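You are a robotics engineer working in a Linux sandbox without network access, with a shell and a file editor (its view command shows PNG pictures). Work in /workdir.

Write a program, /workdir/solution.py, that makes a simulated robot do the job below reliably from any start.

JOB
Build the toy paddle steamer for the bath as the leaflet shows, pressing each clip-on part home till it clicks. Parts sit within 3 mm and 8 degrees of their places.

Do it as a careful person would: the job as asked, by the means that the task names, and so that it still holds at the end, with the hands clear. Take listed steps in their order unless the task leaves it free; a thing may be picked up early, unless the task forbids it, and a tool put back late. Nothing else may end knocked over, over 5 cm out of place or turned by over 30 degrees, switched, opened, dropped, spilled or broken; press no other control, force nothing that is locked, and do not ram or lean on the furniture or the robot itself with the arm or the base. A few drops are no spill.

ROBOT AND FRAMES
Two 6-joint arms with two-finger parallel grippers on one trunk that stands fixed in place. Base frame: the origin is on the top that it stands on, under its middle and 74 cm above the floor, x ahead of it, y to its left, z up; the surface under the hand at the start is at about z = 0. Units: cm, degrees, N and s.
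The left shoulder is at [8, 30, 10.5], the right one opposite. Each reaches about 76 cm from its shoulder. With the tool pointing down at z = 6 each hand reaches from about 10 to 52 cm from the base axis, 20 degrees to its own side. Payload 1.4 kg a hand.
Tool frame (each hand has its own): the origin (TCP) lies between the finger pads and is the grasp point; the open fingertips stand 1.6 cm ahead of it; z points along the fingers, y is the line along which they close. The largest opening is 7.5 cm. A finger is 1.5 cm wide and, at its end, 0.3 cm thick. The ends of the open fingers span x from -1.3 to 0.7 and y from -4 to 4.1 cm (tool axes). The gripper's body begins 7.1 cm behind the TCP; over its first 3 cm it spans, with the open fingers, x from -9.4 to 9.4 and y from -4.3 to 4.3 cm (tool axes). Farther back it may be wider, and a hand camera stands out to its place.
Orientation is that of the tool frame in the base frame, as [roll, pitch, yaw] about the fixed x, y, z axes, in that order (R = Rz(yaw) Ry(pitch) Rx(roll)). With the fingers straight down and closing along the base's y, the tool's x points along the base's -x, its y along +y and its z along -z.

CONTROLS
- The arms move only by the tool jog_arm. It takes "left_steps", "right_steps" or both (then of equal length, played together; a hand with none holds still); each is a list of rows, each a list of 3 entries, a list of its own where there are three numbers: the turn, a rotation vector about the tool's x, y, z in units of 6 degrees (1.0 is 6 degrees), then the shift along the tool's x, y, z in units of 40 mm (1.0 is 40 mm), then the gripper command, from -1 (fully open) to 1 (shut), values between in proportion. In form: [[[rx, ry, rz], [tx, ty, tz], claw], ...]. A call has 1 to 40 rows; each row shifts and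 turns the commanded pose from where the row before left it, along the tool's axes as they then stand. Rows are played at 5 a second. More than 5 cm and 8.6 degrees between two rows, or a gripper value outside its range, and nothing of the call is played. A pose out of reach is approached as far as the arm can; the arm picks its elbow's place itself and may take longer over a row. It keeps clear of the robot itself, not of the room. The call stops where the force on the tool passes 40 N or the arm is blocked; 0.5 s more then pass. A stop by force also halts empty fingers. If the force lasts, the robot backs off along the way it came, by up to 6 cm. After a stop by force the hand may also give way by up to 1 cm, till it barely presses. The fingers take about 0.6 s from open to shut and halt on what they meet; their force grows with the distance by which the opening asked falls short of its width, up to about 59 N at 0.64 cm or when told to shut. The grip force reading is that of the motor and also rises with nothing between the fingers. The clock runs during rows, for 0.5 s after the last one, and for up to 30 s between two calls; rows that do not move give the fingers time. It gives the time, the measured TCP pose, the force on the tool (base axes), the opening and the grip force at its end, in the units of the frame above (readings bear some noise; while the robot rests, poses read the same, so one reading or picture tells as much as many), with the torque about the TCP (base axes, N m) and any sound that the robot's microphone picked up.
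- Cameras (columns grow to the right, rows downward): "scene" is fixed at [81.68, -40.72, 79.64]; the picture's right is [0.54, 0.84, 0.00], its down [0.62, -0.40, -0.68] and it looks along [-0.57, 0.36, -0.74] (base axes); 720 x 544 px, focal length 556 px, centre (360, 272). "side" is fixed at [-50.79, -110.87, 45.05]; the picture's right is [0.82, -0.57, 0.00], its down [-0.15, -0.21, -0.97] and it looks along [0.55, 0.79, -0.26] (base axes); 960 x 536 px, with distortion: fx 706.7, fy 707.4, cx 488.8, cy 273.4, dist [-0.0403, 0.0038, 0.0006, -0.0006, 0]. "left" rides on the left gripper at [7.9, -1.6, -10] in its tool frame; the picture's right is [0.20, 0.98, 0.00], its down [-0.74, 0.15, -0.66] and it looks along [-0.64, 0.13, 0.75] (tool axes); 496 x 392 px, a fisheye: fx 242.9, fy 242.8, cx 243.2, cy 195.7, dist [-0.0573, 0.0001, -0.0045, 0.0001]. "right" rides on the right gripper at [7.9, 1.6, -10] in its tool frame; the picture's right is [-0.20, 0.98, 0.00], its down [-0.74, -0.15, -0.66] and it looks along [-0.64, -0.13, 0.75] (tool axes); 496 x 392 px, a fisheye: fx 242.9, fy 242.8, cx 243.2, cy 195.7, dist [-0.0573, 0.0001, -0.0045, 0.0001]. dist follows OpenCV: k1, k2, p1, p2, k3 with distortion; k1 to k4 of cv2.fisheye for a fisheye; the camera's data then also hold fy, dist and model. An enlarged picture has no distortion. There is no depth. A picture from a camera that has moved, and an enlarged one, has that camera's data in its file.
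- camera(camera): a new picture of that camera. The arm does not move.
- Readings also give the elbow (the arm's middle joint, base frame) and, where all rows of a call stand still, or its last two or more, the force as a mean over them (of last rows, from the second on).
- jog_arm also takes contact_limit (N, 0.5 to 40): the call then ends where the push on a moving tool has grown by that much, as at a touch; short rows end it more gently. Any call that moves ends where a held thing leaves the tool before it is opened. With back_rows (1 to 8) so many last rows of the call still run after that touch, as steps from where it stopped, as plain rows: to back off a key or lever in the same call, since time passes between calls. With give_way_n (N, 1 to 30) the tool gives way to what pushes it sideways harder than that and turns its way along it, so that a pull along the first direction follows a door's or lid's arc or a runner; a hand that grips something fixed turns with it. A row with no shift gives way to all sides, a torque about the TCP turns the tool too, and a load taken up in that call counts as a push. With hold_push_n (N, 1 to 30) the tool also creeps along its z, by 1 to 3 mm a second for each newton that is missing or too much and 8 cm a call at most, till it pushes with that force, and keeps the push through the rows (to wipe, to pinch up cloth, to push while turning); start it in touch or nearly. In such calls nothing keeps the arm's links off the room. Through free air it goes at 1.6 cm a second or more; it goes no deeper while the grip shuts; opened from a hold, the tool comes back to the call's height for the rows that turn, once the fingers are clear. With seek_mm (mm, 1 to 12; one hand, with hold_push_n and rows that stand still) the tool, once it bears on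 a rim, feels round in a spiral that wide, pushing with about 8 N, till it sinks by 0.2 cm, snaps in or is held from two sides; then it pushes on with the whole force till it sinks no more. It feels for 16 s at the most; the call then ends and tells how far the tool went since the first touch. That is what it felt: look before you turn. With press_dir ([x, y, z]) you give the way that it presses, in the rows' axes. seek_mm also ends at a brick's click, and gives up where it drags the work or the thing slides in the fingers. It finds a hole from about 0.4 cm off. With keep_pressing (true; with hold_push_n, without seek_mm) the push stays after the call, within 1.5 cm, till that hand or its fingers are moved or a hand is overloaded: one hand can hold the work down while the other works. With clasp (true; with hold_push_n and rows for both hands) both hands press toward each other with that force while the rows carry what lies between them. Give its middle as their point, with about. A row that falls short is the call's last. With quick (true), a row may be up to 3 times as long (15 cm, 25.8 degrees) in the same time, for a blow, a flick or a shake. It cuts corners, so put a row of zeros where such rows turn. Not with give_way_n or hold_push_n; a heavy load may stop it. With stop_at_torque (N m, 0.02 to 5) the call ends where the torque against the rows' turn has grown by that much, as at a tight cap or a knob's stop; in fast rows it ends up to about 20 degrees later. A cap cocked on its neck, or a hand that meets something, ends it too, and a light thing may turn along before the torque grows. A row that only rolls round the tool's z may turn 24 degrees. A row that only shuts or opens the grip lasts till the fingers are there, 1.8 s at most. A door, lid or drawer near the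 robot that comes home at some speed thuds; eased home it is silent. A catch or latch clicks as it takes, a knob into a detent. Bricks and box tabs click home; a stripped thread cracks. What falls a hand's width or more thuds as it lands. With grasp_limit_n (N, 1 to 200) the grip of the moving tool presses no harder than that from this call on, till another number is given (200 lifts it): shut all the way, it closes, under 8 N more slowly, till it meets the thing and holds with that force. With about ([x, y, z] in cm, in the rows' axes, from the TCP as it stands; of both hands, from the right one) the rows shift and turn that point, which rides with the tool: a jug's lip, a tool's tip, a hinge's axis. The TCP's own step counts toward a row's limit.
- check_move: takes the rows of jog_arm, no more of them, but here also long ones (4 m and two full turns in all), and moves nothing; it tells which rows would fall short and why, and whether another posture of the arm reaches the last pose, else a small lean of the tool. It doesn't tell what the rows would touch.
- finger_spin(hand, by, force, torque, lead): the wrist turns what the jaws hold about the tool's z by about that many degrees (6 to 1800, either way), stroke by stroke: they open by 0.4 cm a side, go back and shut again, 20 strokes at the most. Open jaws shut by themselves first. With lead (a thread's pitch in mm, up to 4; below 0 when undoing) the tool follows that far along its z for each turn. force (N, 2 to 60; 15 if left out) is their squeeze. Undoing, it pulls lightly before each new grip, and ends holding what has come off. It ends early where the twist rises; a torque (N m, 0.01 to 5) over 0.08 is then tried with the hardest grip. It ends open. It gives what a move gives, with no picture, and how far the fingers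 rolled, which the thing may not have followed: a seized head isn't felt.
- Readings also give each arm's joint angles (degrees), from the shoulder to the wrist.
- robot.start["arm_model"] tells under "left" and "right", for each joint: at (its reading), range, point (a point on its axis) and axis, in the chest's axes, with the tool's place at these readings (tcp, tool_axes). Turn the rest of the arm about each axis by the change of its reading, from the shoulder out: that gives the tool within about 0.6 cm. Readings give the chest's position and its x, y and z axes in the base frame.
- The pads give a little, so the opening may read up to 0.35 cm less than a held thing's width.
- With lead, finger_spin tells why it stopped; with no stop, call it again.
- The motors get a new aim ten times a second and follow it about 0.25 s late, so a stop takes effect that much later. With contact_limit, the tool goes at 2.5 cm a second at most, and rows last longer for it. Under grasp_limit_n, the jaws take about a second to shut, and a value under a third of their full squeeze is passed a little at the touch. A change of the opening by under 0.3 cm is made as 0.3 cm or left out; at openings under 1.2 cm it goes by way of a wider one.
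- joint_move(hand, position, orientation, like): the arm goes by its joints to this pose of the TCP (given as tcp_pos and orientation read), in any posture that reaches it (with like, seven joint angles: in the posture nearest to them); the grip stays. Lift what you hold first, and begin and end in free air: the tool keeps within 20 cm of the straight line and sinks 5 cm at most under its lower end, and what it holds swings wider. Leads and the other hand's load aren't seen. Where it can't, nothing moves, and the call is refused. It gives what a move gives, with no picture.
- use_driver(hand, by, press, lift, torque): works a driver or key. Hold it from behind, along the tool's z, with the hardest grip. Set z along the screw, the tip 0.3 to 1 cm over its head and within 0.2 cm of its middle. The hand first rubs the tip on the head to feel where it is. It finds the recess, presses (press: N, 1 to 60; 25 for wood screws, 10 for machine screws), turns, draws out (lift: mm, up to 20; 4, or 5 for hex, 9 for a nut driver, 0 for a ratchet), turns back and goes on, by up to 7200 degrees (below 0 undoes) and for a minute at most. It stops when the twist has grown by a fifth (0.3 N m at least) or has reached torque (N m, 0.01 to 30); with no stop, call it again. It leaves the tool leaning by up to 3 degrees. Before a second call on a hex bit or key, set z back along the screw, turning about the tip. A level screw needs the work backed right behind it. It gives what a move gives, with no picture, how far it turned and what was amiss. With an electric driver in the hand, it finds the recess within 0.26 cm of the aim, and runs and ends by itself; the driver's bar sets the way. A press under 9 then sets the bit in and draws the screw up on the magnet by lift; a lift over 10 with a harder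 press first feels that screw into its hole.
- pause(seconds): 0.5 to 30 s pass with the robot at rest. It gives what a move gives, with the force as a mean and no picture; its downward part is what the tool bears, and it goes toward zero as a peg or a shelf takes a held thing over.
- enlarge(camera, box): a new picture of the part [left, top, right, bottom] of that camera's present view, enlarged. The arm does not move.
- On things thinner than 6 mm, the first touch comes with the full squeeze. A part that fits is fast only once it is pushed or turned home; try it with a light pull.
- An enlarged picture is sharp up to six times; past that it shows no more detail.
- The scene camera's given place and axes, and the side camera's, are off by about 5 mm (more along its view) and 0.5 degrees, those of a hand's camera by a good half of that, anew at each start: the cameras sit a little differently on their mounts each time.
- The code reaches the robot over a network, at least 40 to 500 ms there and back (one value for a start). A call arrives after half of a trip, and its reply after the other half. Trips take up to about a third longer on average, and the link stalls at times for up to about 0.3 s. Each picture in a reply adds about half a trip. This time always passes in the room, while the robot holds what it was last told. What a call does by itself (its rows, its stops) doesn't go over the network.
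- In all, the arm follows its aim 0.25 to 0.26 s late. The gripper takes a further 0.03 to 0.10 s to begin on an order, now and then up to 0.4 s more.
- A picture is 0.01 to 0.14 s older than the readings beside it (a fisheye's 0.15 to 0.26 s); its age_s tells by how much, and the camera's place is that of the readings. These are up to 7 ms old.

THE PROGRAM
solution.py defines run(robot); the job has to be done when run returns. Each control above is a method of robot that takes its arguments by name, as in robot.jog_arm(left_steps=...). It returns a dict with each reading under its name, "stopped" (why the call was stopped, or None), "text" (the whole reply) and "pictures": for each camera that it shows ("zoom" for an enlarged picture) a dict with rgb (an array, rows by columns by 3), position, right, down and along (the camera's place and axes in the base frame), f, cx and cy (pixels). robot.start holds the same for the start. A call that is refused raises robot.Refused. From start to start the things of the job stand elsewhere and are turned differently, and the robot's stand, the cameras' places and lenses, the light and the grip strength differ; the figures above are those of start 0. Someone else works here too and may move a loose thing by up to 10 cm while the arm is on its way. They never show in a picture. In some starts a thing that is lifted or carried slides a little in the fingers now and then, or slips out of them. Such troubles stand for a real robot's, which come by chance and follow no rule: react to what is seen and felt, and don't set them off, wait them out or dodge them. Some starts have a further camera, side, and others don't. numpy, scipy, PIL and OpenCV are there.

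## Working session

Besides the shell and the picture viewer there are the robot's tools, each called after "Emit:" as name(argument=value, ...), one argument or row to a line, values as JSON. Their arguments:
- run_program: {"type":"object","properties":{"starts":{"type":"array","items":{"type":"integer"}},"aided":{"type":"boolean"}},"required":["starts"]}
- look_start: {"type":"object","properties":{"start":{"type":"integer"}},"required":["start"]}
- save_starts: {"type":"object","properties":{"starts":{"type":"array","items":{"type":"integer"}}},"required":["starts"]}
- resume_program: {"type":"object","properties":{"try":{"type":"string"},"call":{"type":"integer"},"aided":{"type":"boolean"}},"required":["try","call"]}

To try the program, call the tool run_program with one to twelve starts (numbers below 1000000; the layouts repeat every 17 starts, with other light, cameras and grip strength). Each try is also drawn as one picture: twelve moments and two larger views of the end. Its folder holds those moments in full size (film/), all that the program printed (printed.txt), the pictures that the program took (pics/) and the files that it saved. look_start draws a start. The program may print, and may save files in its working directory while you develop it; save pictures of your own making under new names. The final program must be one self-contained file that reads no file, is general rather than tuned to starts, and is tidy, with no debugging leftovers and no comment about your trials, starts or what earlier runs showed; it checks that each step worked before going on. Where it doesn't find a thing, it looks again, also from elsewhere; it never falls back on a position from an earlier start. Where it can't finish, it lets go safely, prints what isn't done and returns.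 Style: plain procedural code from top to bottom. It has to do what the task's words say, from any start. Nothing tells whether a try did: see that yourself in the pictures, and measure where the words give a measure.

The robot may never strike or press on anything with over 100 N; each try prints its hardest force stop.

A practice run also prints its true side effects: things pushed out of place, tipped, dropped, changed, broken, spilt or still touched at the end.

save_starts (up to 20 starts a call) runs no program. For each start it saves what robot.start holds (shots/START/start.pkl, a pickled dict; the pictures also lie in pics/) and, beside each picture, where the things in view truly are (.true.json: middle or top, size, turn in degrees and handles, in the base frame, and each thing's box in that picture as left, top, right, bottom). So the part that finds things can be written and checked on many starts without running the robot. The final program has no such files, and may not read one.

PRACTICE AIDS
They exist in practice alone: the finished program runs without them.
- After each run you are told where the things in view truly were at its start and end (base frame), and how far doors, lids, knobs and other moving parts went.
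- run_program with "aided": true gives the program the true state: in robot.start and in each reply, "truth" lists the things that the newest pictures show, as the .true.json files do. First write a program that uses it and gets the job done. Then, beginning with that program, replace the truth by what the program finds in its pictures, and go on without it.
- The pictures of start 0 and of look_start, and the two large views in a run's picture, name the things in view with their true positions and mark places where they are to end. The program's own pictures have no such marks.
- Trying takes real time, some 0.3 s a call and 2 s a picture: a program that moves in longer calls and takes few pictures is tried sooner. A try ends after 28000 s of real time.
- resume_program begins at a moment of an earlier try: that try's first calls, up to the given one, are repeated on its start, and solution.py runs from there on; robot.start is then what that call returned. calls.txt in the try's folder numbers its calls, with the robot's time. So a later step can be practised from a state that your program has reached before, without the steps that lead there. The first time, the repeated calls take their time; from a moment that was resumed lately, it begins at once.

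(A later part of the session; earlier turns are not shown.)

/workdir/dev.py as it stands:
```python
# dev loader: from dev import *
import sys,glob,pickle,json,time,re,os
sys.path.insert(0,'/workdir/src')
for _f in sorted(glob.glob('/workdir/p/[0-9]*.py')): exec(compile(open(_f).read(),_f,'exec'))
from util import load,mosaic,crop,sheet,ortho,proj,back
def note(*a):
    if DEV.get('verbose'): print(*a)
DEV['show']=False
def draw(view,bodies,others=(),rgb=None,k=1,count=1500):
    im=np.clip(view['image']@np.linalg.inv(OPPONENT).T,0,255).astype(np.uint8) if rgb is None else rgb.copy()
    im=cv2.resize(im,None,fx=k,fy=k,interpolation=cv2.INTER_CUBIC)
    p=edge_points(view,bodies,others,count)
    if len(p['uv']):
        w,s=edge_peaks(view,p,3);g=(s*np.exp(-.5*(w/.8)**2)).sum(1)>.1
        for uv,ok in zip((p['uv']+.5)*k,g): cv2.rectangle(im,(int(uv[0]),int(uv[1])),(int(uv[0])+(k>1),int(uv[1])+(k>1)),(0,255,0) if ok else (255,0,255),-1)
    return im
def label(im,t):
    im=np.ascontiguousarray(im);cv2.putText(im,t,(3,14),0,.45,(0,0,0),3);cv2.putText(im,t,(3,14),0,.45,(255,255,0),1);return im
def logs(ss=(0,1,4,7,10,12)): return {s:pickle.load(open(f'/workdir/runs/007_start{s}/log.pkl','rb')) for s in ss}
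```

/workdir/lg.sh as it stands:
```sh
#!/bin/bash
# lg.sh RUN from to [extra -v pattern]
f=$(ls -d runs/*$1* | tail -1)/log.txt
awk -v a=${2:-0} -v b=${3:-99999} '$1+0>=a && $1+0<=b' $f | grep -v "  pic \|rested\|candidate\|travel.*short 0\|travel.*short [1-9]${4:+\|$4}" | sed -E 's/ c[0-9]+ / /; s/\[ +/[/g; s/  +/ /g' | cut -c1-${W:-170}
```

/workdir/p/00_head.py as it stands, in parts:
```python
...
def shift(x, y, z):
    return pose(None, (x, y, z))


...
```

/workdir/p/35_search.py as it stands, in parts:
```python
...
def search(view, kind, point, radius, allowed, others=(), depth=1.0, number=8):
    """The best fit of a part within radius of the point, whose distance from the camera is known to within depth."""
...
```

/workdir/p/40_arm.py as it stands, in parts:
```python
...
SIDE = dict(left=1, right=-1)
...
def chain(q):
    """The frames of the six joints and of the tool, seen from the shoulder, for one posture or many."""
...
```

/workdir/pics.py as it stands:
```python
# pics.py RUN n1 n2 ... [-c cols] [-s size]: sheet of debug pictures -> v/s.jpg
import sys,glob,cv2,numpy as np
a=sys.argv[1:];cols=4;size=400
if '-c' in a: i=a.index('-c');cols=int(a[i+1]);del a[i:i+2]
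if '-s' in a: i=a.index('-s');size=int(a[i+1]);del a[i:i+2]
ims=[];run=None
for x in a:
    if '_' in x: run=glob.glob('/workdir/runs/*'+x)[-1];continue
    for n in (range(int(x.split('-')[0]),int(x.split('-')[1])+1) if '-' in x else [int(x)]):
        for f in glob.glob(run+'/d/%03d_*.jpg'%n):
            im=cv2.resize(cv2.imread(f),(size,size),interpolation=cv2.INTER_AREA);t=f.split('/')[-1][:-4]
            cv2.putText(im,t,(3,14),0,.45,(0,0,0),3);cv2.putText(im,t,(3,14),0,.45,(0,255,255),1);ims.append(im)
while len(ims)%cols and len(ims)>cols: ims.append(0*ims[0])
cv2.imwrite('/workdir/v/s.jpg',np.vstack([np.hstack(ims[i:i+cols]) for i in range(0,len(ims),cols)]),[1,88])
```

```bash
cd /workdir; cat > /tmp/b.py <<'E'
import re,sys
sys.path.insert(0,'/workdir')
from dev import *
seen=set()
for s in (1,4,7,9,10):
    last=None;n=0
    for l in open('runs/025_start%d/log.txt'%s):
        m=re.search(r'travel (\w+) \[([^\]]*)\]',l)
        if m: prev,last=last,(m[1],np.array(m[2].split(),float)); n=0
        if 'ODD' in l and 'would meet' in l and n==0:
            n=1
            why=re.search(r'row (\d+): the arm would meet ([^;]*)',l)
            key=(s,last[0],tuple(np.round(last[1]/8)))
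            if key in seen: continue
            seen.add(key)
            T=shift(6,30*SIDE[last[0]],10.5)@chain(last[1])[6]
            print(s,l.split()[0],last[0],np.round(last[1]),np.round(T[:3,3]),np.round(T[:3,2],1),why[1],why[2][-5:])
E
python /tmp/b.py | head -40; cat start0/*.txt 2>/dev/null | head -5
```

```text
1 1621.2 right [-31.  35. -19.  72.   7.  32.] [ 42. -47.   8.] [ 0.1  0.1 -1. ] 13  body
1 2445.4 left [-30.  15. -10.  70.   0.  70.] [41. 14. 16.] [ 0.2 -0.1 -1. ] 17  body
1 2460.8 left [-25.  15. -10.  70.   0. -70.] [39. 10. 16.] [ 0.2 -0.1 -1. ] 7  body
1 2464.0 left [-55.   0.   5.  75.   0. -70.] [20.  3. 17.] [ 0.1 -0.1 -1. ] 1  body
1 2573.2 left [-65. -25.  25.  84.   0.   0.] [12. 18. 16.] [ 0.  -0.1 -1. ] 6  body
1 2979.1 left [-64.  54. -46.  57.  37. -53.] [ 37. -16.   6.] [ 0.7 -0.  -0.7] 3  body
1 3050.8 left [-47.   7.  27.  26. -34.  42.] [26. -2.  7.] [-0.1 -0.7 -0.7] 14  body
1 4144.2 left [  2.  -2.  31.  62.  -1. -66.] [29. 26.  6.] [-0. -0. -1.] 7  body
1 4487.5 right [ 66.  42. -34.  47.  40.  81.] [16. 25. 18.] [-0.4  0.7 -0.6] 19  body
1 4572.0 right [ 61.  53. -48.  56.   1.   0.] [33. 19.  7.] [ 0.2  0.4 -0.9] 16  body
1 4617.2 right [ 64.  22. -10.  48.   1. -99.] [32. 13. 15.] [ 0.2  0.4 -0.9] 2  body
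1 4619.4 right [-80. -25.  30.  65.  -0.  -0.] [  9. -50.  14.] [ 0.1 -0.3 -0.9] 2  body
1 4640.6 right [ 53.  11.   5.  46.   1. -99.] [36.  3. 15.] [ 0.3  0.4 -0.9] 1  body
1 4711.6 right [ 31.  -8.  53.  20.  29. 109.] [26. -5.  6.] [ 0.1  0.6 -0.8] 20  body
1 4730.5 right [ 40. -13.  49.  17.  33. -59.] [26. -5.  6.] [ 0.   0.7 -0.7] 6  body
1 4779.1 right [ 50.  -9.  41.  28.  16. -54.] [26. -5.  6.] [ 0.1  0.5 -0.8] 1  body
4 3211.2 right [ 60.  10.  15.  30.  21. -28.] [23.  8. 10.] [-0.   0.6 -0.8] 31  body
4 3241.8 right [ 59.   7.  16.  30.  22. -29.] [23.  7. 11.] [-0.   0.7 -0.7] 1  body
4 3255.4 right [ 62.   9.  14.  30.  13. -15.] [23.  8. 10.] [ 0.1  0.6 -0.8] 1  body
4 3269.2 right [ 46.  37. -13.  74.  40.  73.] [23.  7. 10.] [-0.5  0.4 -0.8] 1  body
4 4005.3 right [ 84.  37. -20.  55.  17. -45.] [ 9. 17.  6.] [-0.3  0.3 -0.9] 28 r arm
4 4032.0 right [ 79.  46. -33.  73.   7.  88.] [ 9. 18.  6.] [-0.1  0.1 -1. ] 1  body
4 4048.0 right [ 79.  44. -30.  72.   7.  92.] [ 9. 18.  6.] [-0.1  0.1 -1. ] 1  body
4 4452.8 right [ 59.  31. -14.  58.   9. -33.] [28.  7.  7.] [-0.   0.3 -1. ] 3  body
4 4457.6 right [ 72.  30.  -5.  60. -19. -96.] [28.  7.  7.] [ 0.3 -0.  -0.9] 1  body
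4 4472.8 right [ 79.  32.   1.  55. -39. -89.] [27.  7.  7.] [ 0.6 -0.1 -0.8] 1  body
4 4795.3 left [-71.  34. -22.  43. -40. -82.] [ 10. -23.  18.] [-0.5 -0.6 -0.6] 26 r arm
4 4804.8 left [ 80. -25.  30.  65.   0.   0.] [ 9. 50. 14.] [ 0.1  0.3 -0.9] 1 r arm
4 4824.3 left [-20.  44. -21.  86. -25. -15.] [35. 11.  6.] [-0.4 -0.3 -0.9] 1 r arm
4 4923.2 left [-35. -10.  50.   4.  13. -38.] [35. 11.  6.] [ 0.7 -0.2 -0.7] 18  body
9 2878.5 right [  56.   23.    8.   50.  -57. -100.] [42. -7. 15.] [ 0.7 -0.4 -0.5] 23 r arm
10 1872.3 right [-20.  16.   1.  76.  43.  85.] [ 42. -28.  18.] [ 0.2  0.6 -0.7] 2 r arm
10 2100.9 left [-56.   4.  15.  42.   3.  95.] [34. -1. 14.] [ 0.3 -0.4 -0.9] 29 r arm
```

View /workdir/runs/025_start10/film/11_2261s.png

```text
The path /workdir/runs/025_start10/film/11_2261s.png does not exist. Please provide a valid path.
```

```bash
cd /workdir; ./lg.sh 025_start1 1599 1660 'settled\|locate' | cut -c1-250 | sed -E "s/\['right hand out of reach, approached as far as the arm can'\].*//; s/right hand out of reach, approached as far as the arm can//" | head -40; ls runs/025_start1/film
```

```text
1603.1 #1021 refit funnel support 0.85 n 390 [1.2 1.02 0.01] [-0.05 0.03 0.02]
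1603.1 #1021 suited turn 0.02 gap 0.30 free 22.1
1603.1 #1022 ODD jog_arm 1022 ['stops so far: 3, the hardest at 66 N'] ['stops so far'] None
1607.2 #1023 align [0.3 0.31 -1.4 ] [-0.23 -0.04 0.58] [-1.2 0.5 1.1] [0.01 -0.26 1.03 -1.27 -0.27 -1.48]
1607.2 #1024 ODD jog_arm 1024 ['stops so far: 3, the hardest at 66 N'] ['stops so far'] None
1610.6 #1025 align [0.24 -0.25 0.21] [-0. -0.03 0.03] [-0.4 0.7 1.6] [0.01 -0.16 0.96 -1.23 -0.2 -1.49]
1610.6 #1026 ODD jog_arm 1026 ['stops so far: 3, the hardest at 66 N'] ['stops so far'] None
1612.6 #1026 down 1.10 [0. 0.05 1.04] [-1.5 -3.3 -0.4]
1612.6 #1027 ODD jog_arm 1027 ['stops so far: 3, the hardest at 66 N'] ['stops so far'] None
1613.8 #1027 down 0.80 [0.01 0.02 0.83] [-0.3 0.8 1.4]
1613.8 #1028 ODD jog_arm 1028 ['stops so far: 3, the hardest at 66 N'] ['stops so far'] None
1615.1 #1028 down 0.50 [0.02 -0.01 0.54] [0.1 0. 1.6]
1615.1 #1029 ODD jog_arm 1029 ['stops so far: 3, the hardest at 66 N'] ['stops so far'] None
1616.3 #1029 down 0.20 [-0.01 -0.07 0.21] [-1.1 0.9 2.3]
1616.3 #1030 ODD jog_arm 1030 ['stops so far: 3, the hardest at 66 N'] ['stops so far'] None
1617.6 #1030 down -0.10 [0.06 -0.07 0.16] [-1. 1.5 5.2]
1617.6 #1031 touch [-0.39 1.1 0.12] [0.04 -0.07 0.33] entry 1.02 aim [0. 0. 0.] [-1. 1.5 5.2]
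1617.6 #1032 ODD jog_arm 1032 ['stops so far: 3, the hardest at 66 N'] ['stops so far'] None
1620.7 #1032 press 6 [0.01 0.05 -0.27] [-2. -2.2 6.1]
1620.7 #1033 ODD jog_arm 1033 ['stops so far: 3, the hardest at 66 N'] ['stops so far'] None
1622.5 #1033 press 10 [-0.05 0.16 -0.4 ] [1.4 2.6 13. ]
1622.5 #1034 ODD jog_arm 1034 ['stops so far: 3, the hardest at 66 N'] ['stops so far'] None
1624.3 #1034 press 14 [-0.08 0.22 -0.54] [-1.7 -1.8 16. ]
1624.3 #1035 pressed [-0.43 -0.37 0.3 ] [0.05 -0.03 0.27]
1624.3 #1036 ODD jog_arm 1036 ['stops so far: 3, the hardest at 66 N'] ['stops so far'] None
1629.4 #1037 ODD jog_arm 1037 ['stops so far: 3, the hardest at 66 N'] ['stops so far'] None
1631.1 #1038 ODD jog_arm 1038 ['stops so far: 3, the hardest at 66 N'] ['stops so far'] None
1632.5 #1040 refit funnel support 0.85 n 363 [0.03 -0.4 -0. ] [-0. 0.03 0.38]
1632.5 #1040 IS ON? funnel 0.85 free 0.85 colour 0.08 [0.01 -0.38 -0. ] [0.01 0.03 0.37]
1632.5 #1040 RESULT funnel True clicks 0
1632.5 #1040 press plan funnel right 0.83 tool z [0.19 0.08 -0.98] [23.54 23.9 -20.15 71.48 -1.22 3.4 ]
1632.5 #1041 ODD jog_arm 1041 ['stops so far: 3, the hardest at 66 N'] ['stops so far'] None
1638.9 #1043 ODD jog_arm 1043 ['stops so far: 3, the hardest at 66 N'] ['stops so far'] None
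1642.2 #1044 align [-0.22 -0.25 0.48]
1642.2 #1045 ODD jog_arm 1045 ['stops so far: 3, the hardest at 66 N'] ['stops so far'] None
1645.8 #1046 align [0.02 0. 0.66]
1645.8 #1047 ODD jog_arm 1047 ['stops so far: 3, the hardest at 66 N'] ['stops so far'] None
1647.9 #1047 down 0.36 [0.02 -0. 0.42] [5.6 2.8 2.3]
1647.9 #1048 ODD jog_arm 1048 ['stops so far: 3, the hardest at 66 N'] ['stops so far'] None
1649.3 #1048 down 0.06 [-0.02 -0.01 0.27] [4.1 2.8 6.7]
00_0s.png
01_78s.png
02_220s.png
03_452s.png
04_855s.png
05_1180s.png
06_1801s.png
07_2455s.png
08_3021s.png
09_3526s.png
10_4334s.png
11_4924s.png
```

```bash
cd /workdir; sed -i 's|ls -d runs/\*$1\* |ls -d runs/*$1 |; s/grep -v "  pic /grep -v "ODD jog_arm [0-9]* ..stops so far[^,]*, the hardest at [0-9]* N.. ..stops so far.. None\\|  pic /' lg.sh; cat lg.sh; ./lg.sh 025_start1 1599 1660 'settled\|locate' | cut -c1-250 | sed -E "s/\['right hand out of reach, approached as far as the arm can'\].*//; s/right hand out of reach, approached as far as the arm can//" | head -30
```

```text
#!/bin/bash
# lg.sh RUN from to [extra -v pattern]
f=$(ls -d runs/*$1 | tail -1)/log.txt
awk -v a=${2:-0} -v b=${3:-99999} '$1+0>=a && $1+0<=b' $f | grep -v "ODD jog_arm [0-9]* ..stops so far[^,]*, the hardest at [0-9]* N.. ..stops so far.. None\|  pic \|rested\|candidate\|travel.*short 0\|travel.*short [1-9]${4:+\|$4}" | sed -E 's/ c[0-9]+ / /; s/\[ +/[/g; s/  +/ /g' | cut -c1-${W:-170}
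1599.1 #1041 refit guard support 0.84 n 504 [-0.06 -10.56 0.08] [-0.18 0.04 -0.31]
1599.1 #1041 IS ON? guard 0.84 free 0.84 colour 0.92 [-0.09 -10.34 0.09] [0.08 0.03 -0.27]
1599.1 #1041 PRESS RESULT guard False
1599.1 #1041 saved w11.pkl call 1041
1599.1 #1041 STEP 11 wheelhouse
1599.1 #1041 plan wheelhouse take 0.93 (best 0.93) put 1.22 total 2.15 (seat best 1.22) h 1 g 2 165 0 end 0 1 [41.43 -11.05 8.24] 1.00
1599.1 #1042 ODD jog_arm 1042 [] 
1602.3 #1044 refit wheelhouse support 0.00 n 0 [0. 0. 0.] [0. 0. 0.]
1602.3 #1044 off [-3.66 40.95 15.81] gap 0.80 spare 2.2 False
1606.0 #1046 refit wheelhouse support 0.00 n 0 [0. 0. 0.] [0. 0. 0.]
1606.0 #1046 off [-3.47 40.43 13.79] gap 0.80 spare 2.2 False
1606.0 #1047 ODD jog_arm 1047 [] 
1609.1 #1048 refit wheelhouse support 0.78 n 171 [-1.23 0.61 -2.7 ] [-0.29 0.02 0.08]
1609.1 #1048 off [4.36 33.63 13.04] gap 0.78 spare 2.2 True
1609.1 #1049 ODD jog_arm 1049 [] 
1610.9 #1050 refit wheelhouse support 0.82 n 234 [-0.15 0.26 0.1 ] [0.02 -0.05 -0.05]
1610.9 #1050 off [5.02 32.67 13.02] gap 0.71 spare 2.2 True
1616.6 #1052 ODD jog_arm 1052 [] 
1619.8 #1052 down 8.26 [6.75 25.26 11.34] [-1.9 -0.9 -2.2]
1619.8 #1052 BLOCKED on the way down
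1621.2 #1053 plan wheelhouse take 0.90 (best 0.88) put 1.22 total 2.12 (seat best 1.22) h 1 g 3 165 0 end 0 1 [41.43 -11.05 8.24] 1.00
1621.2 #1054 ODD jog_arm 1054 [": row 13 (row 13: the arm would meet the robot's body; short by 1.5 cm and 3.0 de
1624.7 #1056 refit wheelhouse support 0.00 n 0 [0. 0. 0.] [0. 0. 0.]
1624.7 #1056 off [-23.39 33.42 3.17] gap 0.71 spare 2.2 False
1624.7 #1057 ODD jog_arm 1057 [": row 1 (row 1: the arm would meet the robot's body; short by 1.0 cm and 1.0 degr
1627.6 #1058 refit wheelhouse support 0.00 n 0 [0. 0. 0.] [0. 0. 0.]
1627.6 #1058 off [-23.25 33.3 3.19] gap 0.71 spare 2.2 False
1627.6 #1059 ODD jog_arm 1059 [] 
1634.6 #1060 ODD jog_arm 1060 [] 
1635.8 #1061 refit wheelhouse support 0.00 n 0 [0. 0. 0.] [0. 0. 0.]
```

View /workdir/runs/025_start1/film/05_1180s.png

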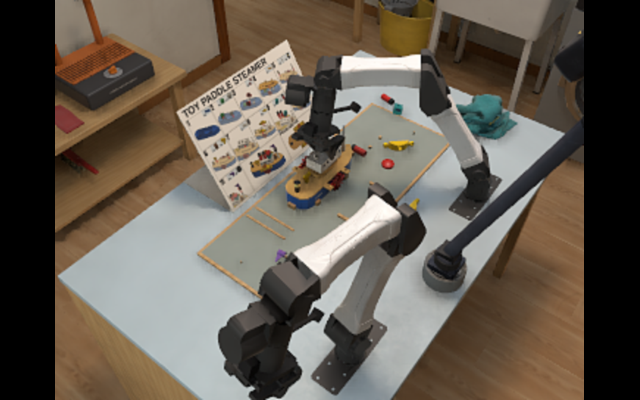

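```bash
cd /workdir; W=230 ./lg.sh 025_start10 116 142 'settled\|locate\|down ' | tail -22; echo ....; W=230 ./lg.sh 025_start10 222 262 'settled\|locate\|down '; grep "travel" runs/025_start10/log.txt | awk '$1>225 && $1<256' | cut -c1-120
```

```text
 116.8 #83 identify [33.33 -49.84 5.5 ] [('mast', '0.70')]
 116.8 #83 saved w00.pkl call 83
 116.8 #83 STEP 0 motor
 116.8 #83 plan funnel take 1.09 (best 1.09) put 1.04 total 6.41 (seat best 1.18) h 1 g 0 65 2 end 76 181 [41.25 -47.91 1.95] 0.00
 129.4 #86 refit funnel support 0.83 n 165 [-0.73 -3.95 0.39] [0.07 -0.13 -0.13]
 129.4 #86 off [-0.27 -0.03 2.1 ] gap 0.38 spare 2.2 True
 133.4 #88 refit funnel support 0.82 n 166 [0.43 1.91 -1.41] [-0.14 -0.01 0.18]
 133.4 #88 off [-0. 0. 0.09] gap 0.56 spare 2.2 True
 138.2 #91 at grasp [-0.01 -0.02 0.03] [-0.2 0. 1.8]
 138.2 #92 ODD jog_arm 92 ['stopped in row 2 (right hand): the held thing left the tool; the commanded pose is now the measured one'] ['stopped in row 2 (right hand)'] stopped in row 2 (right hand): the held thing left the tool; t
 141.7 #93 closed gap 1.79 width 2.05 49.70 [1. 0.4 0.3]
....
 222.2 #147 refit motor support 0.81 n 393 [0.47 1.02 2.16] [-0.1 0.31 0.13]
 222.2 #147 IS ON? motor 0.79 free 0.81 colour 0.71 [0.98 0.63 2.05] [-0.08 0.11 -0.02]
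 222.2 #147 RESULT motor True clicks 0
 222.2 #147 saved w01.pkl call 147
 222.2 #147 STEP 1 ballast
 222.2 #147 plan ballast take 1.13 (best 1.13) put 0.94 total 5.15 (seat best 1.65) h 0 g 0 350 2 end 33 82 [16.1 0.1 0. ] 1.00
 231.2 #150 refit lantern support 0.76 n 497 [0.44 -4.99 -0.75] [0.14 -0. -0.13]
 231.2 #151 refit barrel support 0.83 n 645 [0.58 -0.35 0. ] [0.01 -0.09 0.26]
 231.2 #152 refit ballast support 0.73 n 620 [0.98 1.25 0.07] [0.18 0.3 0.33]
 231.2 #152 ballast sides [(np.float64(0.76), np.float64(1.0)), (np.float64(0.7), np.float64(-0.01)), (np.float64(0.59), np.float64(-0.03))]
 231.2 #152 off [-0.45 -0.48 1.55] gap 0.46 spare 2.2 True
 236.1 #154 refit ballast support 0.70 n 661 [2.19 1.71 1.43] [0.05 -0.14 -0.19]
 236.1 #154 ballast sides [(np.float64(0.73), np.float64(1.0)), (np.float64(0.68), np.float64(-0.0)), (np.float64(0.55), np.float64(0.04))]
 236.1 #154 off [-0.19 0.19 0.37] gap 0.35 spare 2.2 True
 241.1 #157 at grasp [-0.03 0.07 0.08] [0.5 0.9 2.6]
 243.8 #159 closed gap 2.54 width 2.58 50.50 [3.3 -0.6 5.3]
 245.3 #161 refit ballast support 0.59 n 455 [80.11 -39.17 30.03] [-0.46 -0.72 1.23]
 245.3 #161 grip off plan [-84.48 -35.64 -21.42] [0.27 -0.69 -1.22]
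 245.3 #161 suited turn 1.47 gap -4.70 free 4.5
 245.3 #161 PUT BACK ballast 99.00
 245.3 #162 ODD jog_arm 162 ['stops so far: 1, the hardest at 66 N', 'stopped in row 7 (left hand): the force on the tool passed its limit at 66 N (the readings are from after the stop); the commanded pose is now the measured one'
 249.0 #164 refit lantern support 0.79 n 406 [0.21 -3.9 1.52] [-0.52 -0.04 -0.22]
 249.0 #165 refit barrel support 0.79 n 633 [-0.61 -0.95 0. ] [-0.51 0.07 0.04]
 249.0 #166 refit ballast support 0.75 n 615 [-19.44 -55.76 16.95] [-0.3 0.15 0.15]
 249.0 #166 suited turn 1.21 gap -8.63 free 1.9
 249.0 #167 ODD jog_arm 167 ['stops so far: 2, the hardest at 66 N', 'stopped in row 6 (left hand): the force on the tool passed its limit at 54 N (the readings are from after the stop); the commanded pose is now the measured one'
 254.8 #168 ODD jog_arm 168 ['stops so far: 3, the hardest at 66 N', 'stopped in row 17 (left hand): the force on the tool passed its limit at 44 N (the readings are from after the stop); the commanded pose is now the measured one
 245.3 #161 c36 travel left [ -6.89  93.88 -76.22 152.87 -54.73  83.65] 1 short 0.30
```

```bash
cd /workdir; cat > /tmp/c.py <<'E'
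import re,collections,numpy as np
P=collections.defaultdict(list);I=collections.defaultdict(list);R=collections.defaultdict(list);G=collections.defaultdict(list)
for s in (1,4,7,9,10):
    kind=None;tip=False;snap=False
    for l in open('runs/025_start%d/log.txt'%s):
        if 'STEP 11' in l and s!=10: break
        if 'STEP 17' in l: break
        m=re.search(r' plan (\w+)',l)
        if m: kind=m[1];tip='press plan' in l
        if 'STEP' in l: snap=False
        if 'snap' in l: snap=True
        v=[np.array(x.split(),float) for x in re.findall(r'\[([-\d. ]*)\]',l)]
        if ' pressed ' in l and not tip and len(v)==2: P[kind].append('%.2f%s'%(v[1][2],'s'*snap))
        if 'IS ON' in l: I[l.split()[5]].append('%.2f%s'%(v[1][2],'s'*snap))
        m=re.search(r'rested (\w+) 0.1 ([\d.]+) free ([\d.]+) depth ([-\d.]+)%',l)
        if m and float(m[2])>.65 and 'STEP' not in l and kind: R[m[1]].append(float(m[4]))
for k in P: print(k,'| pressed',' '.join(P[k]),'| on',' '.join(I[k]),'| depth%% %.2f+-%.2f (%d)'%(np.median(R[k]),1.48*np.median(np.abs(R[k]-np.median(R[k]))),len(R[k])) if R[k] else '')
E
python /tmp/c.py
```

```text
motor | pressed 0.04 -0.07 0.01 0.14 -0.00 0.03 | on 0.15 0.00 -0.01 0.01 -0.02 -0.02 
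ballast | pressed 0.10 0.30 -0.13 0.30 | on 0.04 0.13 -0.03 -0.03 
shaft | pressed 0.31 0.03 0.04 0.08 0.03 0.04 0.01 | on 0.04 0.02 0.04 0.06 -0.06 0.02 0.06 
deck | pressed 0.15 0.88 0.12 0.21 0.04 -0.05 | on 0.08 -0.02 -0.04 -0.04 0.28 -0.06 0.07 -0.06 0.00 -0.00 
mast | pressed 0.09s 0.45 0.15 0.20 0.17 | on 0.07s 0.07s 0.16 0.18s 0.17 0.47s 0.43 0.19 0.05s 
lantern | pressed 0.07s 0.17s 0.07s 0.14 0.07s | on 0.15s 0.10s 0.12s 0.17s 0.22s 0.16s 0.30 0.18s 0.29s 0.11s 
barrel | pressed 0.13 0.19 0.10 0.16 -0.50 0.17 0.19 | on 0.25 0.26 0.21 0.23 0.09 0.17 0.19 0.56 0.27 0.25 0.23 0.23 
knob | pressed -0.38 -0.12 0.15 -0.02 -0.01 0.30 -0.02 -0.25 | on 0.36 -0.15s 0.41 0.16 0.18 0.18 0.20s 0.26 0.04 -0.00s 0.20 -0.01s 
cabin | pressed 0.08 0.08 0.06 0.06 0.08 0.09 0.10 0.10 0.09 0.10 0.07 0.10 0.09 -0.02 0.09 0.10 0.11 | on 0.08 0.08 0.09 -0.01s 0.07 -0.13s 0.07 0.13 0.12 0.11 0.15 0.22 0.01 0.00s 0.08 0.05 0.08 0.09 0.11 -0.07s 0.04 -0.02s 
guard | pressed 0.21 0.07s 0.11s 0.08s 0.02s -0.58s 0.20 0.13 0.15 -0.98 | on 0.12s 0.07s -0.00s -0.27s 0.05s 0.06s -0.00s -0.24s 0.02s -0.18s 0.08s -0.30s 0.05s 0.07s 0.16 -0.28s 0.18 0.02s 0.14 -0.02s 
wheelhouse | pressed 0.13 | on 0.15 -0.01s 
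funnel | pressed 0.18s 0.27 | on 0.21s 0.12s 0.37 0.11 
ring | pressed 0.02 -0.01 | on 0.02 0.03 
roof | pressed 0.16 | on 0.14 0.02s 
```

```bash
cd /workdir; cat > /tmp/c.py <<'E'
import re,collections,numpy as np
R=collections.defaultdict(lambda:collections.defaultdict(list))
for s in (1,4,7,9,10):
    prev=''
    for l in open('runs/025_start%d/log.txt'%s):
        if 'pic' in l or 'ODD' in l or 'sides' in l: continue
        m=re.search(r'rested (\w+) 0.10 ([\d.]+) free ([\d.]+) depth ([-\d.]+)%',l)
        if m and float(m[2])>.68 and 'refit' in prev: R[m[1]][s].append(float(m[4]))
        prev=l
for k in R:
    a=np.concatenate(list(R[k].values()))
    print('%-10s %.2f+-%.2f (%d)'%(k,np.median(a),1.48*np.median(np.abs(a-np.median(a))),len(a)),' '.join('%d:%.1f'%(s,np.median(v)) for s,v in R[k].items()))
E
python /tmp/c.py
```

```text
motor      -0.08+-0.24 (9) 1:3.2 4:0.2 7:-0.3 9:-0.2 10:0.1
deck       -0.19+-0.36 (11) 1:-0.3 4:0.1 7:0.3 10:-0.5
guard      -0.19+-0.34 (81) 1:-0.3 4:-0.3 7:0.0 9:-0.1 10:-0.2
mast       0.51+-1.55 (10) 1:0.5 4:-4.8 7:1.6 9:-1.4 10:0.8
knob       -0.49+-0.26 (16) 1:-0.5 4:-0.3 9:-0.7 10:-0.4
barrel     1.19+-0.99 (19) 1:0.4 4:1.2 7:0.3 9:2.5 10:1.7
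lantern    -0.10+-0.81 (11) 1:-0.8 7:-0.5 9:0.5 10:-1.1
cabin      -0.23+-0.31 (16) 1:0.1 4:-0.2 7:-0.2 9:-0.6 10:-0.3
wheelhouse -0.35+-0.41 (64) 1:-0.3 4:-0.4 7:-0.3 9:-0.2
funnel     -0.56+-0.56 (105) 1:-0.9 4:-0.5 7:-0.4 9:-0.7 10:-0.3
ring       0.08+-0.41 (43) 1:1.5 4:0.3 7:0.1 9:-0.2 10:-0.3
basket     0.02+-0.43 (19) 1:-0.2 4:0.2 9:-0.2 10:-0.5
flag       0.28+-0.68 (15) 4:0.2 9:-0.2 10:0.5
shaft      -0.23+-0.18 (4) 7:-0.4 9:-0.1 10:0.2
ballast    -1.83+-1.69 (5) 7:-1.8
roof       0.25+-0.28 (5) 9:0.1 10:0.4
```

```bash
cd /workdir; for s in 1 4 7 9 10; do echo == $s; awk '/STEP 11 /{if(S!=10) exit} /STEP 17/{exit} 1' S=$s runs/025_start$s/log.txt | sed -E 's/ c[0-9]+ / /; s/\[ +/[/g; s/  +/ /g' | awk '/STEP/{k=$5} /align/{a=$0} /touch \[/{t=$0; if(m){print "   ->",$0; m=0}} /MISS/{if(k!="barrel"){print k, t; if(s)print s; m=1}; s=""} /sought/{s=$0}' | cut -c1-130; done
```

```text
== 1
motor  228.1 #151 touch [0.61 -0.32 0.04] [0.1 0.29 0.6 ] entry 0.62 aim [0. 0. 0.] [4.6 1.7 9.6]
   ->  237.6 #159 touch [0.38 -0.11 0.18] [0.05 0.26 0.6 ] entry 0.62 aim [0. 0.01 -0.01] [4. 2.7 7.8]
motor  237.6 #159 touch [0.38 -0.11 0.18] [0.05 0.26 0.6 ] entry 0.62 aim [0. 0.01 -0.01] [4. 2.7 7.8]
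 255.4 #161 sought [2.52 -1.55 -0.59] [0.03 0.4 0.57] [-0.1 -1.1 6.8]
   ->  282.5 #181 touch [0.36 -0.24 0.04] [0.08 0.04 -0.06] entry 0.62 aim [0.01 0.04 -0.03] [3.6 3.4 6.3]
ballast  378.3 #230 touch [-0.39 -0.24 0.17] [0.01 -0.04 0.38] entry 0.62 aim [0. 0. 0.] [5.3 -3.1 5.3]
   ->  389.0 #239 touch [0.4 0.47 0.14] [-0.01 -0.3 0.24] entry 0.62 aim [0.04 -0.33 -0.12] [4.8 -4.3 2.9]
ballast  389.0 #239 touch [0.4 0.47 0.14] [-0.01 -0.3 0.24] entry 0.62 aim [0.04 -0.33 -0.12] [4.8 -4.3 2.9]
 407.3 #241 sought [-1.75 -2.47 0.65] [-0.1 -0.23 0.24] [3.9 -1.5 12.1]
   ->  429.2 #256 touch [0.21 0.22 0.23] [0.05 -0.59 0.11] entry 0.62 aim [0.09 -0.67 -0.21] [5.8 -3. 6.6]
deck  608.2 #379 touch [-0.34 -0.25 0.18] [-0.04 -0.02 1.67] entry 1.84 aim [0. 0. 0.] [3.9 3.1 4.3]
   ->  622.0 #391 touch [0.64 -0.62 -0.29] [0.09 0.04 0.15] entry 1.84 aim [0.04 0.16 -0.1 ] [5.2 4.2 3.9]
== 4
deck  425.3 #317 touch [0.34 0.03 0.11] [-0.09 -0.07 0.91] entry 1.84 aim [0. 0. 0.] [4.2 3.4 5.1]
   ->  450.4 #338 touch [0.5 -0.3 0.18] [0.04 0.06 0.18] entry 1.84 aim [0.05 0.05 0. ] [5.6 2.8 6.3]
mast  515.1 #392 touch [0.09 -0.31 -0.2 ] [0.01 -0.01 1.56] entry 1.19 aim [0. 0. 0.] [2.8 1.9 8.7]
   ->  527.0 #403 touch [0.15 0.01 0.06] [-0.25 0.02 0.45] entry 1.19 aim [-0.2 -0.02 0.22] [3.7 2. 9.5]
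knob  860.8 #626 touch [-0.64 -1.31 1.73] [0.35 -0.01 1.19] entry 1.20 aim [0. 0. 0.] [-0.7 0.4 5.6]
   ->  883.0 #644 touch [-0.6 -1.26 1.06] [0.36 -0.08 0.2 ] entry 1.20 aim [0.02 0. 0. ] [-1.2 0.5 5.8]
knob  983.5 #717 touch [-0.06 -0.19 0.1 ] [0.05 -0.01 0.86] entry 1.20 aim [0. 0. 0.] [5.1 4.6 5.8]
   ->  995.7 #728 touch [0.52 -0.16 0.2 ] [0.24 -0.04 0.03] entry 1.20 aim [0.25 -0.05 -0.21] [4.5 3.7 7. ]
== 7
deck  408.1 #310 touch [0.05 -0.25 0.39] [-0.12 -0.01 1.7 ] entry 1.84 aim [0. 0. 0.] [4.3 5.2 5.6]
   ->  420.1 #322 touch [0.66 -0.47 -0.3 ] [0.07 0.04 0.17] entry 1.84 aim [0.04 0.12 -0.08] [2.3 2.7 5. ]
== 9
ballast  214.6 #154 touch [-0.49 -0.35 0.18] [-0.02 -0. 0.39] entry 0.62 aim [0. 0. 0.] [6.3 -3.9 5.7]
   ->  230.3 #166 touch [-0.1 -0.3 0.01] [-0.09 -0.25 -0.14] entry 0.62 aim [0.04 -0.32 -0.13] [5.4 -4.5 5.1]
== 10
```

```bash
cd /workdir; W=150 ./lg.sh 025_start1 126 232 'settled\|down \|suited\|press [0-9]' | grep -v "locate" | head -40; grep "pic" runs/025_start1/log.txt | awk '$1>126 && $1<445 && /refit/{printf "%s:%s:%s ", $1,$5,substr($6,7,3)}'
```

```text
 126.6 #86 identify [30.75 -40.32 5.49] [('mast', '0.52')]
 126.6 #86 saved w00.pkl call 86
 126.6 #86 STEP 0 motor
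 126.6 #86 plan motor take 0.77 (best 0.72) put 2.32 total 3.09 (seat best 1.29) h 0 g 6 165 0 end 0 1 [41.66 -0.66 1.4 ] 1.00
 136.0 #89 refit motor support 0.73 n 670 [-0.7 1.46 1. ] [0.22 0.04 0.11]
 136.0 #89 off [-0.39 -0.08 1.77] gap 1.50 spare 2.2 True
 139.7 #91 refit motor support 0.70 n 671 [0.19 -0.46 -0.39] [0. -0.14 -0.08]
 139.7 #91 off [-0.09 0.09 0.25] gap 1.43 spare 2.2 True
 145.0 #94 at grasp [-0.01 0.02 0.02] [0.5 0. 2. ]
 148.0 #96 closed gap 3.12 width 3.20 58.40 [2.1 3. 4.1]
 149.1 #98 refit motor support 0.70 n 673 [-0.26 0.24 0.1 ] [0.05 0.03 -0.03]
 149.1 #98 grip off plan [-0.04 0.29 -0.14] [-0.04 -0.02 0.05]
 153.6 #101 refit motor support 0.66 n 673 [-0.19 2.4 0.28] [-0.08 -0.03 0.05]
 157.3 #103 align [0.43 1.11 -0.3 ] [-0.09 0.3 -0.08] [6.1 -4.6 0.6] [-0.08 -0.54 0.09 -0.35 0.41 -0.37]
 160.4 #105 align [0.07 -0.04 -0.04] [0.07 0.05 -0.01] [6.2 -5.6 1.1] [-0.12 -0.58 0.18 -0.38 0.35 -0.41]
 163.6 #107 align [0.03 -0. 0.18] [0.04 0.05 0.1 ] [5.8 -4.5 1. ] [-0.16 -0.66 0.45 -0.65 0.33 -0.35]
 169.9 #113 touch [-0.05 -0.11 0.18] [-0.07 0.01 0.05] entry 0.62 aim [0. 0. 0.] [4.9 -4.1 7.1]
 174.7 #117 pressed [-0.09 -0.06 0.21] [-0.08 -0. 0.04]
 182.0 #122 refit motor support 0.75 n 657 [-0.99 0.3 0.22] [0.24 -0.21 0.14]
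 182.0 #122 IS ON? motor 0.75 free 0.75 colour 0.47 [-0.86 0.31 0.33] [0.21 -0.26 0.15]
 182.0 #122 plan motor take 0.91 (best 0.82) put 1.29 total 2.20 (seat best 1.29) h 1 g 4 165 0 end 0 1 [41.66 -0.66 1.4 ] 1.00
 195.8 #126 refit motor support 0.80 n 627 [0.15 -0.03 -1.28] [-0.12 0.03 -0.19]
 195.8 #126 off [-0.09 -0.13 3.02] gap 0.46 spare 2.2 True
 199.7 #128 refit motor support 0.73 n 649 [-0.03 0.84 -0.03] [-0.07 -0.35 0.45]
 199.7 #128 off [-0.18 -0.28 -0.19] gap 0.46 spare 2.2 True
 202.8 #130 refit motor support 0.67 n 636 [-2.55 2.12 -0.34] [-0.15 -0.47 0.51]
 202.8 #130 off [-0.01 -0.03 -0.05] gap 0.46 spare 2.2 True
 209.9 #135 at grasp [0.05 0.03 0.11] [0.6 0.4 2.7]
 212.6 #137 closed gap 2.70 width 2.80 57.80 [4.8 4.1 5.7]
 213.9 #139 refit motor support 0.68 n 648 [-1.08 0.8 -0.54] [-0.17 -0.38 0.53]
 213.9 #139 grip off plan [-0.61 1.48 0.71] [0.27 0.15 -0.52]
 215.9 #142 refit motor support 0.69 n 647 [0.06 0.87 -0.45] [-0.15 0. 0. ]
 219.5 #144 align [-0.38 0.01 -0.36] [-0.2 -0.22 0.27] [4.6 3.7 0.7] [-0.04 -0.14 0.02 -0.39 0.46 -0.63]
 222.8 #146 align [0.16 0.11 0.03] [-0.06 -0.06 0.16] [1.6 1.1 0.4] [0.03 -0.01 0.01 -0.48 0.32 -0.59]
 228.1 #151 touch [0.61 -0.32 0.04] [0.1 0.29 0.6 ] entry 0.62 aim [0. 0. 0.] [4.6 1.7 9.6]
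 228.1 #151 MISS motor 1 bias [0. 0.01 -0.01]
 230.2 #153 refit motor support 0.69 n 647 [-0.04 0.85 -0.5 ] [-0.16 0.01 -0.01]
136.0:51:mot 139.7:52:mot 149.1:53:mot 153.6:55:mot 182.0:60:mot 195.8:62:mot 199.7:63:mot 202.8:64:mot 213.9:65:mot 215.9:67:mot 230.2:70:mot 257.3:72:mot 293.2:80:mot 309.0:82:bal 313.4:85:bal 330.9:88:bal 348.4:90:bal 351.9:91:bal 360.3:92:bal 365.8:94:bal 380.4:97:bal 409.4:99:bal 442.9:106:bal 
```

```bash
cd /workdir; python pics.py 025_start1 60 63-65 82 85 88 90 92 97 99 106 -c 4 -s 380
```

```text
(no output)
```

View /workdir/v/s.jpg

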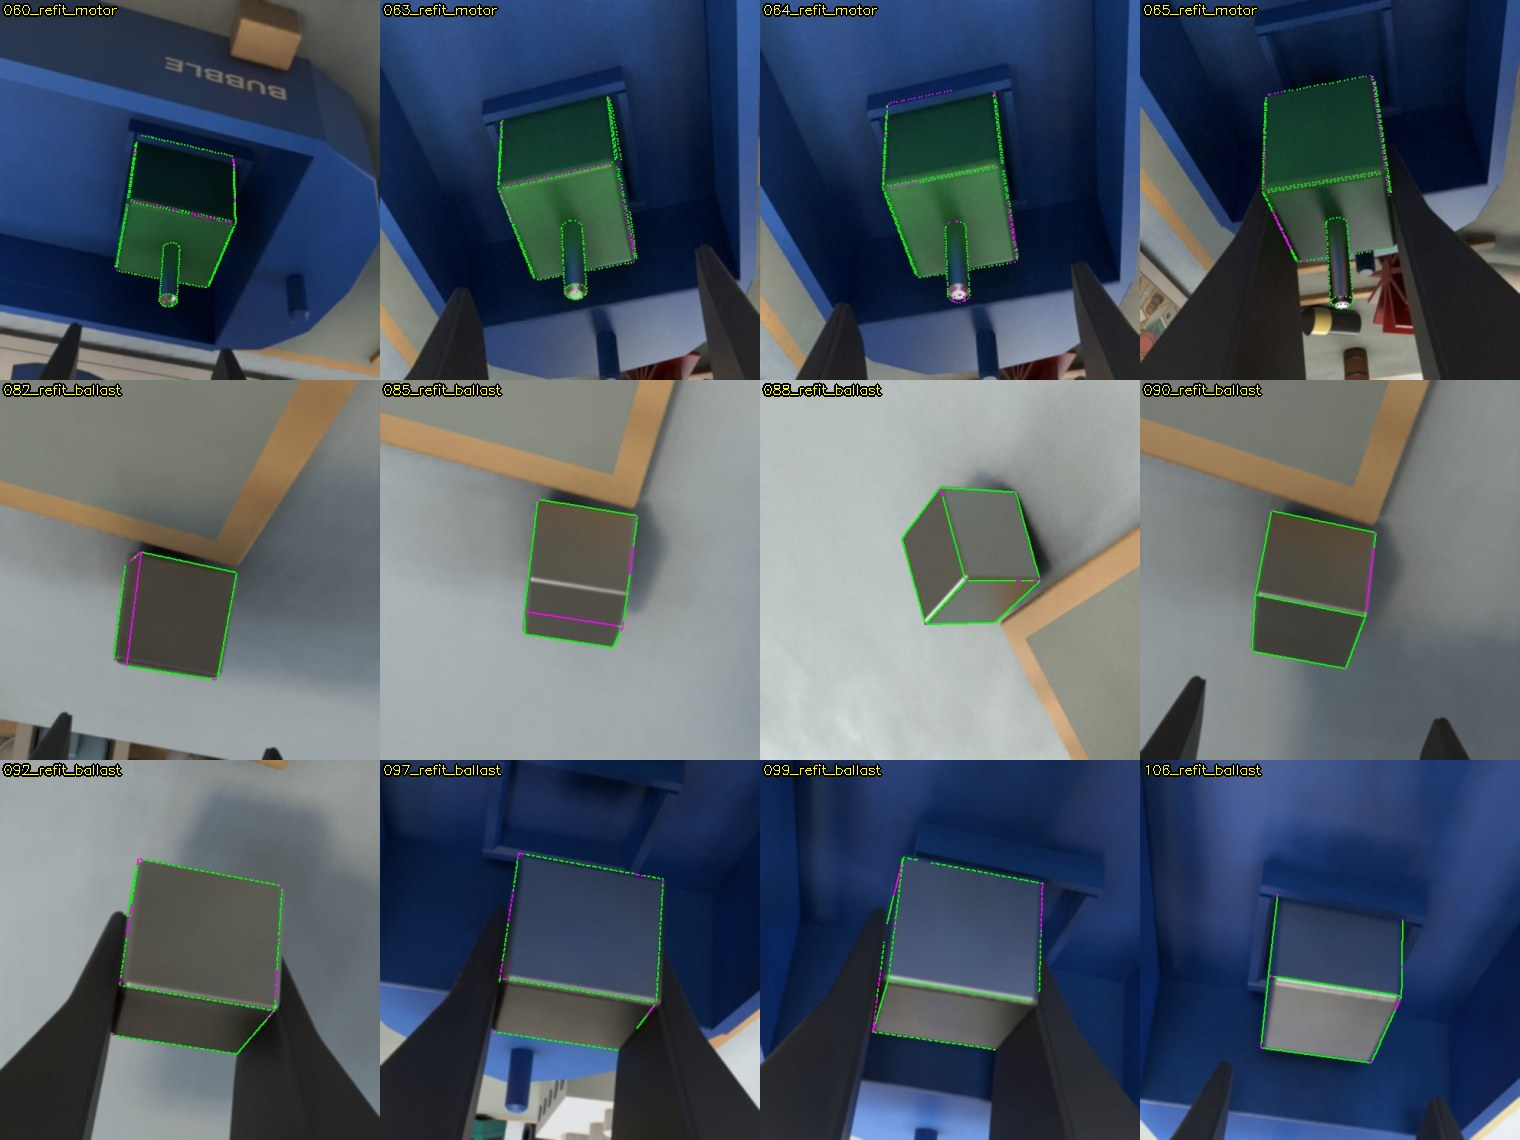

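```bash
cd /workdir; W=170 ./lg.sh 025_start7 457 700 'settled\|down \|suited\|press [0-9]\|locate' | head -36; echo; W=170 ./lg.sh 025_start9 983 1122 'settled\|down \|press [0-9]\|locate' | head -40
```

```text
 457.5 #351 refit deck support 0.82 n 489 [0.35 0.05 0.24] [-0.01 0.24 -0.05]
 457.5 #351 IS ON? deck 0.82 free 0.82 colour 0.82 [0.77 -0.05 0.21] [-0.02 0.21 -0.06]
 457.5 #351 PRESS RESULT deck False
 457.5 #351 saved w04.pkl call 351
 457.5 #351 STEP 4 mast
 457.5 #351 plan mast take 0.67 (best 0.66) put 1.13 total 1.79 (seat best 1.13) h 1 g 0 165 0 end 0 1 [42.84 -9.96 5.26] 1.00
 462.1 #354 refit guard support 0.78 n 519 [0.43 -0.46 0.09] [-0.02 0.17 -0.18]
 462.1 #355 refit wheelhouse support 0.78 n 747 [-0.15 -0.09 -0.19] [0.06 0.05 -0.04]
 462.1 #356 refit mast support 0.82 n 441 [-0.81 -1.07 -0.01] [-0.28 0.17 0.36]
 462.1 #356 off [0.04 0.29 1.96] gap 2.80 spare 2.2 True
 465.8 #358 refit mast support 0.82 n 538 [-0.34 -0.85 -0. ] [-0.04 -0.08 0.03]
 465.8 #358 off [-0.24 0.04 0.07] gap 2.80 spare 2.2 True
 471.7 #362 at grasp [0.12 0.09 0.09] [-0.5 0. 1.8]
 474.5 #364 closed gap 1.17 width 1.19 53.80 [1. -0.6 5.4]
 475.6 #366 refit mast support 0.83 n 379 [0.56 0.23 0.01] [0.1 -0.08 -0.04]
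 475.6 #366 grip off plan [-0.47 0.7 0.13] [0.02 -0.05 0.13]
 475.6 #367 ODD jog_arm 367 ['stopped in row 9 (right hand): the held thing left the tool; the commanded pose is now the measured one'] ['stopped in row 9 (right hand)'] 
 479.0 #369 LOST mast
 479.0 #369 FIND mast [42.85 -9.8 13.19]
 491.6 #373 identify [42.85 -9.8 7.45] [('mast', '0.44')]
 491.6 #375 identify [21.02 -2.93 1.5 ] []
 491.6 #376 identify [24.08 -1.6 5.56] []
 491.6 #377 identify [21.21 1.47 1.5 ] [('mast', '0.26')]
 491.6 #378 identify [24.24 2.14 5.56] []
 491.6 #379 identify [21.03 -6.73 1.5 ] []
 491.6 #380 identify [24.09 -4.82 5.56] [('mast', '0.25')]
 508.3 #384 identify [42.85 -9.8 7.45] [('mast', '0.31')]
 508.3 #386 identify [21.03 -6.73 1.5 ] []
 508.3 #387 identify [23.38 -9.38 5.56] [('mast', '0.28')]
 508.3 #388 identify [4.82 -2.78 1.5 ] [('mast', '0.29')]
 508.3 #389 identify [9.65 -6.03 5.56] [('mast', '0.33')]
 508.3 #390 identify [48.24 -10.45 1.5 ] [('mast', '0.44')]
 508.3 #391 identify [46.43 -12.53 5.56] [('mast', '0.38')]
 508.3 #391 lead mast 0.44 [48.8 -9. -4.41]
 513.4 #394 identify [48.8 -9. -4.41] []
 513.4 #394 lead mast 0.33 [9.21 -3.12 3.13]

 983.0 #598 refit barrel support 0.69 n 430 [0.15 -0.85 -0. ] [-0.01 -0.01 0.26]
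 983.0 #598 IS ON? barrel 0.69 free 0.69 colour 0.86 [0.05 -0.98 -0. ] [0.01 -0. 0.25]
 983.0 #598 PRESS RESULT barrel False
 983.0 #598 saved w07.pkl call 598
 983.0 #598 STEP 7 knob
 983.0 #598 plan knob take 1.19 (best 1.19) put 1.18 total 10.80 (seat best 1.42) h 0 g 4 80 3 end 138 255 [41.1 21.73 1.79] -0.22
 998.8 #602 refit knob support 0.84 n 497 [0.82 -0.02 -0.33] [0.03 -0.01 -0.09]
 998.8 #602 off [-1.2 3.27 9.85] gap 0.32 spare 2.2 True
1002.5 #604 refit knob support 0.83 n 497 [-0.8 -0.7 -0.03] [-0. 0.09 -0.08]
1002.5 #604 off [-1.39 3.58 7.83] gap 0.31 spare 2.2 True
1006.5 #606 refit knob support 0.76 n 384 [-1.49 -0.48 -0. ] [0.08 0.02 -0.03]
1006.5 #606 off [-1.65 1.74 0.74] gap 0.33 spare 2.2 True
1009.9 #608 refit knob support 0.77 n 506 [-1.05 -0.23 0.77] [0.01 0.04 -0.04]
1009.9 #608 off [-0.87 0.74 -0.06] gap 0.35 spare 2.2 True
1014.5 #611 at grasp [-0.69 0.72 -0.03] [-0.3 -0.3 0.8]
1017.0 #613 closed gap 0.98 width 1.20 51.30 [-4.3 0. 0.7]
1018.2 #615 refit knob support 0.50 n 227 [-2.39 -7.65 0.03] [0.08 -0.16 -0.14]
1018.2 #615 grip off plan [-0.18 -8.24 -0.02] [-1.01 -0.12 0.06]
1018.2 #615 suited turn 0.14 gap 0.30 free 24.7
1023.3 #618 refit knob support 0.41 n 198 [1.49 -0.23 0.27] [-0.03 0.21 -0.22]
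1023.3 #618 suited turn 0.14 gap 0.30 free 25.2
1041.4 #632 ODD jog_arm 632 ['stopped in row 1 (left hand): the held thing left the tool; the commanded pose is now the measured one'] ['stopped in row 1 (left hand)'] st
1050.5 #636 refit knob support 0.13 n 557 [-3.46 9.44 3.69] [-0.11 -0.11 0.28]
1050.5 #636 LOST knob
1050.5 #636 FIND knob [40.06 20.37 0.42]
1055.5 #639 identify [40.06 20.37 0.42] []
1055.5 #641 identify [41.12 28.57 1.5 ] [('knob', '0.75')]
1055.5 #641 plan knob take 3.30 (best 3.30) put 1.60 total 13.26 (seat best 1.43) h 0 g 4 255 4 end 123 255 [29.28 -4.58 1.79] -0.22
1055.5 #641 plan knob take 3.30 (best 3.30) put 1.60 total 13.26 (seat best 1.43) h 0 g 4 255 4 end 141 255 [29.28 -4.58 1.79] -0.22
1055.5 #641 plan knob take 3.30 (best 3.30) put 1.60 total 13.26 (seat best 1.43) h 0 g 4 255 4 end 123 255 [29.28 -4.58 1.79] -0.22
1055.5 #641 plan knob take 3.30 (best 3.30) put 1.60 total 13.26 (seat best 1.43) h 0 g 4 255 4 end 141 255 [29.28 -4.58 1.79] -0.22
1080.0 #644 refit knob support 0.84 n 494 [1.5 -1.46 0.82] [0.29 0.03 -0.2 ]
1080.0 #644 off [-0.38 0.15 2.3 ] gap -0.27 spare 2.2 True
1080.0 #644 NO PLAN knob
1087.0 #648 refit knob support 0.85 n 445 [0.37 1.2 -0.63] [-0.05 0.05 0.03]
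1087.0 #648 plan knob take 3.36 (best 3.36) put 1.59 total 13.32 (seat best 1.43) h 0 g 5 260 4 end 123 255 [29.28 -4.58 1.79] -0.22
1087.0 #648 plan knob take 3.36 (best 3.36) put 1.59 total 13.32 (seat best 1.43) h 0 g 5 260 4 end 141 255 [29.28 -4.58 1.79] -0.22
1087.0 #648 plan knob take 3.36 (best 3.36) put 1.59 total 13.32 (seat best 1.43) h 0 g 5 260 4 end 123 255 [29.28 -4.58 1.79] -0.22
1087.0 #648 plan knob take 3.36 (best 3.36) put 1.59 total 13.32 (seat best 1.43) h 0 g 5 260 4 end 141 255 [29.28 -4.58 1.79] -0.22
1111.6 #651 refit knob support 0.84 n 508 [0.64 -2.15 1.05] [0.11 -0.05 -0.17]
```

```bash
cd /workdir; ls runs/025_start7/film; grep "pic" runs/025_start7/log.txt | awk '$1>470 && $1<560{printf "%s:%s:%s ", $1,$5,$6}'; python pics.py 025_start7 $(grep "pic" runs/025_start7/log.txt | awk '$1>476 && $1<510{print $5}' | head -8) -c 4 -s 380
```

```text
00_0s.png
01_100s.png
02_208s.png
03_527s.png
04_904s.png
05_1248s.png
06_1902s.png
07_2467s.png
08_3045s.png
09_3742s.png
10_4374s.png
11_5364s.png
475.6:153:refit_mast 479.0:154:locate 491.6:155:locate 491.6:156:mast_0.44 491.6:157:locate 508.3:158:locate 508.3:159:locate 508.3:160:mast_0.33 508.3:161:mast_0.44 508.3:162:mast_0.38 513.4:163:locate 518.6:164:locate 531.6:165:locate 531.6:166:mast_0.37 531.6:167:mast_0.39 536.5:168:locate 536.5:169:mast_0.39 536.5:170:mast_0.39 536.5:171:mast_0.33 540.9:172:locate 540.9:173:mast_0.48 540.9:174:mast_0.40 540.9:175:mast_0.37 545.6:176:locate 545.6:177:mast_0.39 545.6:178:mast_0.36 550.6:179:locate 556.3:180:locate 556.3:181:mast_0.34 
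```

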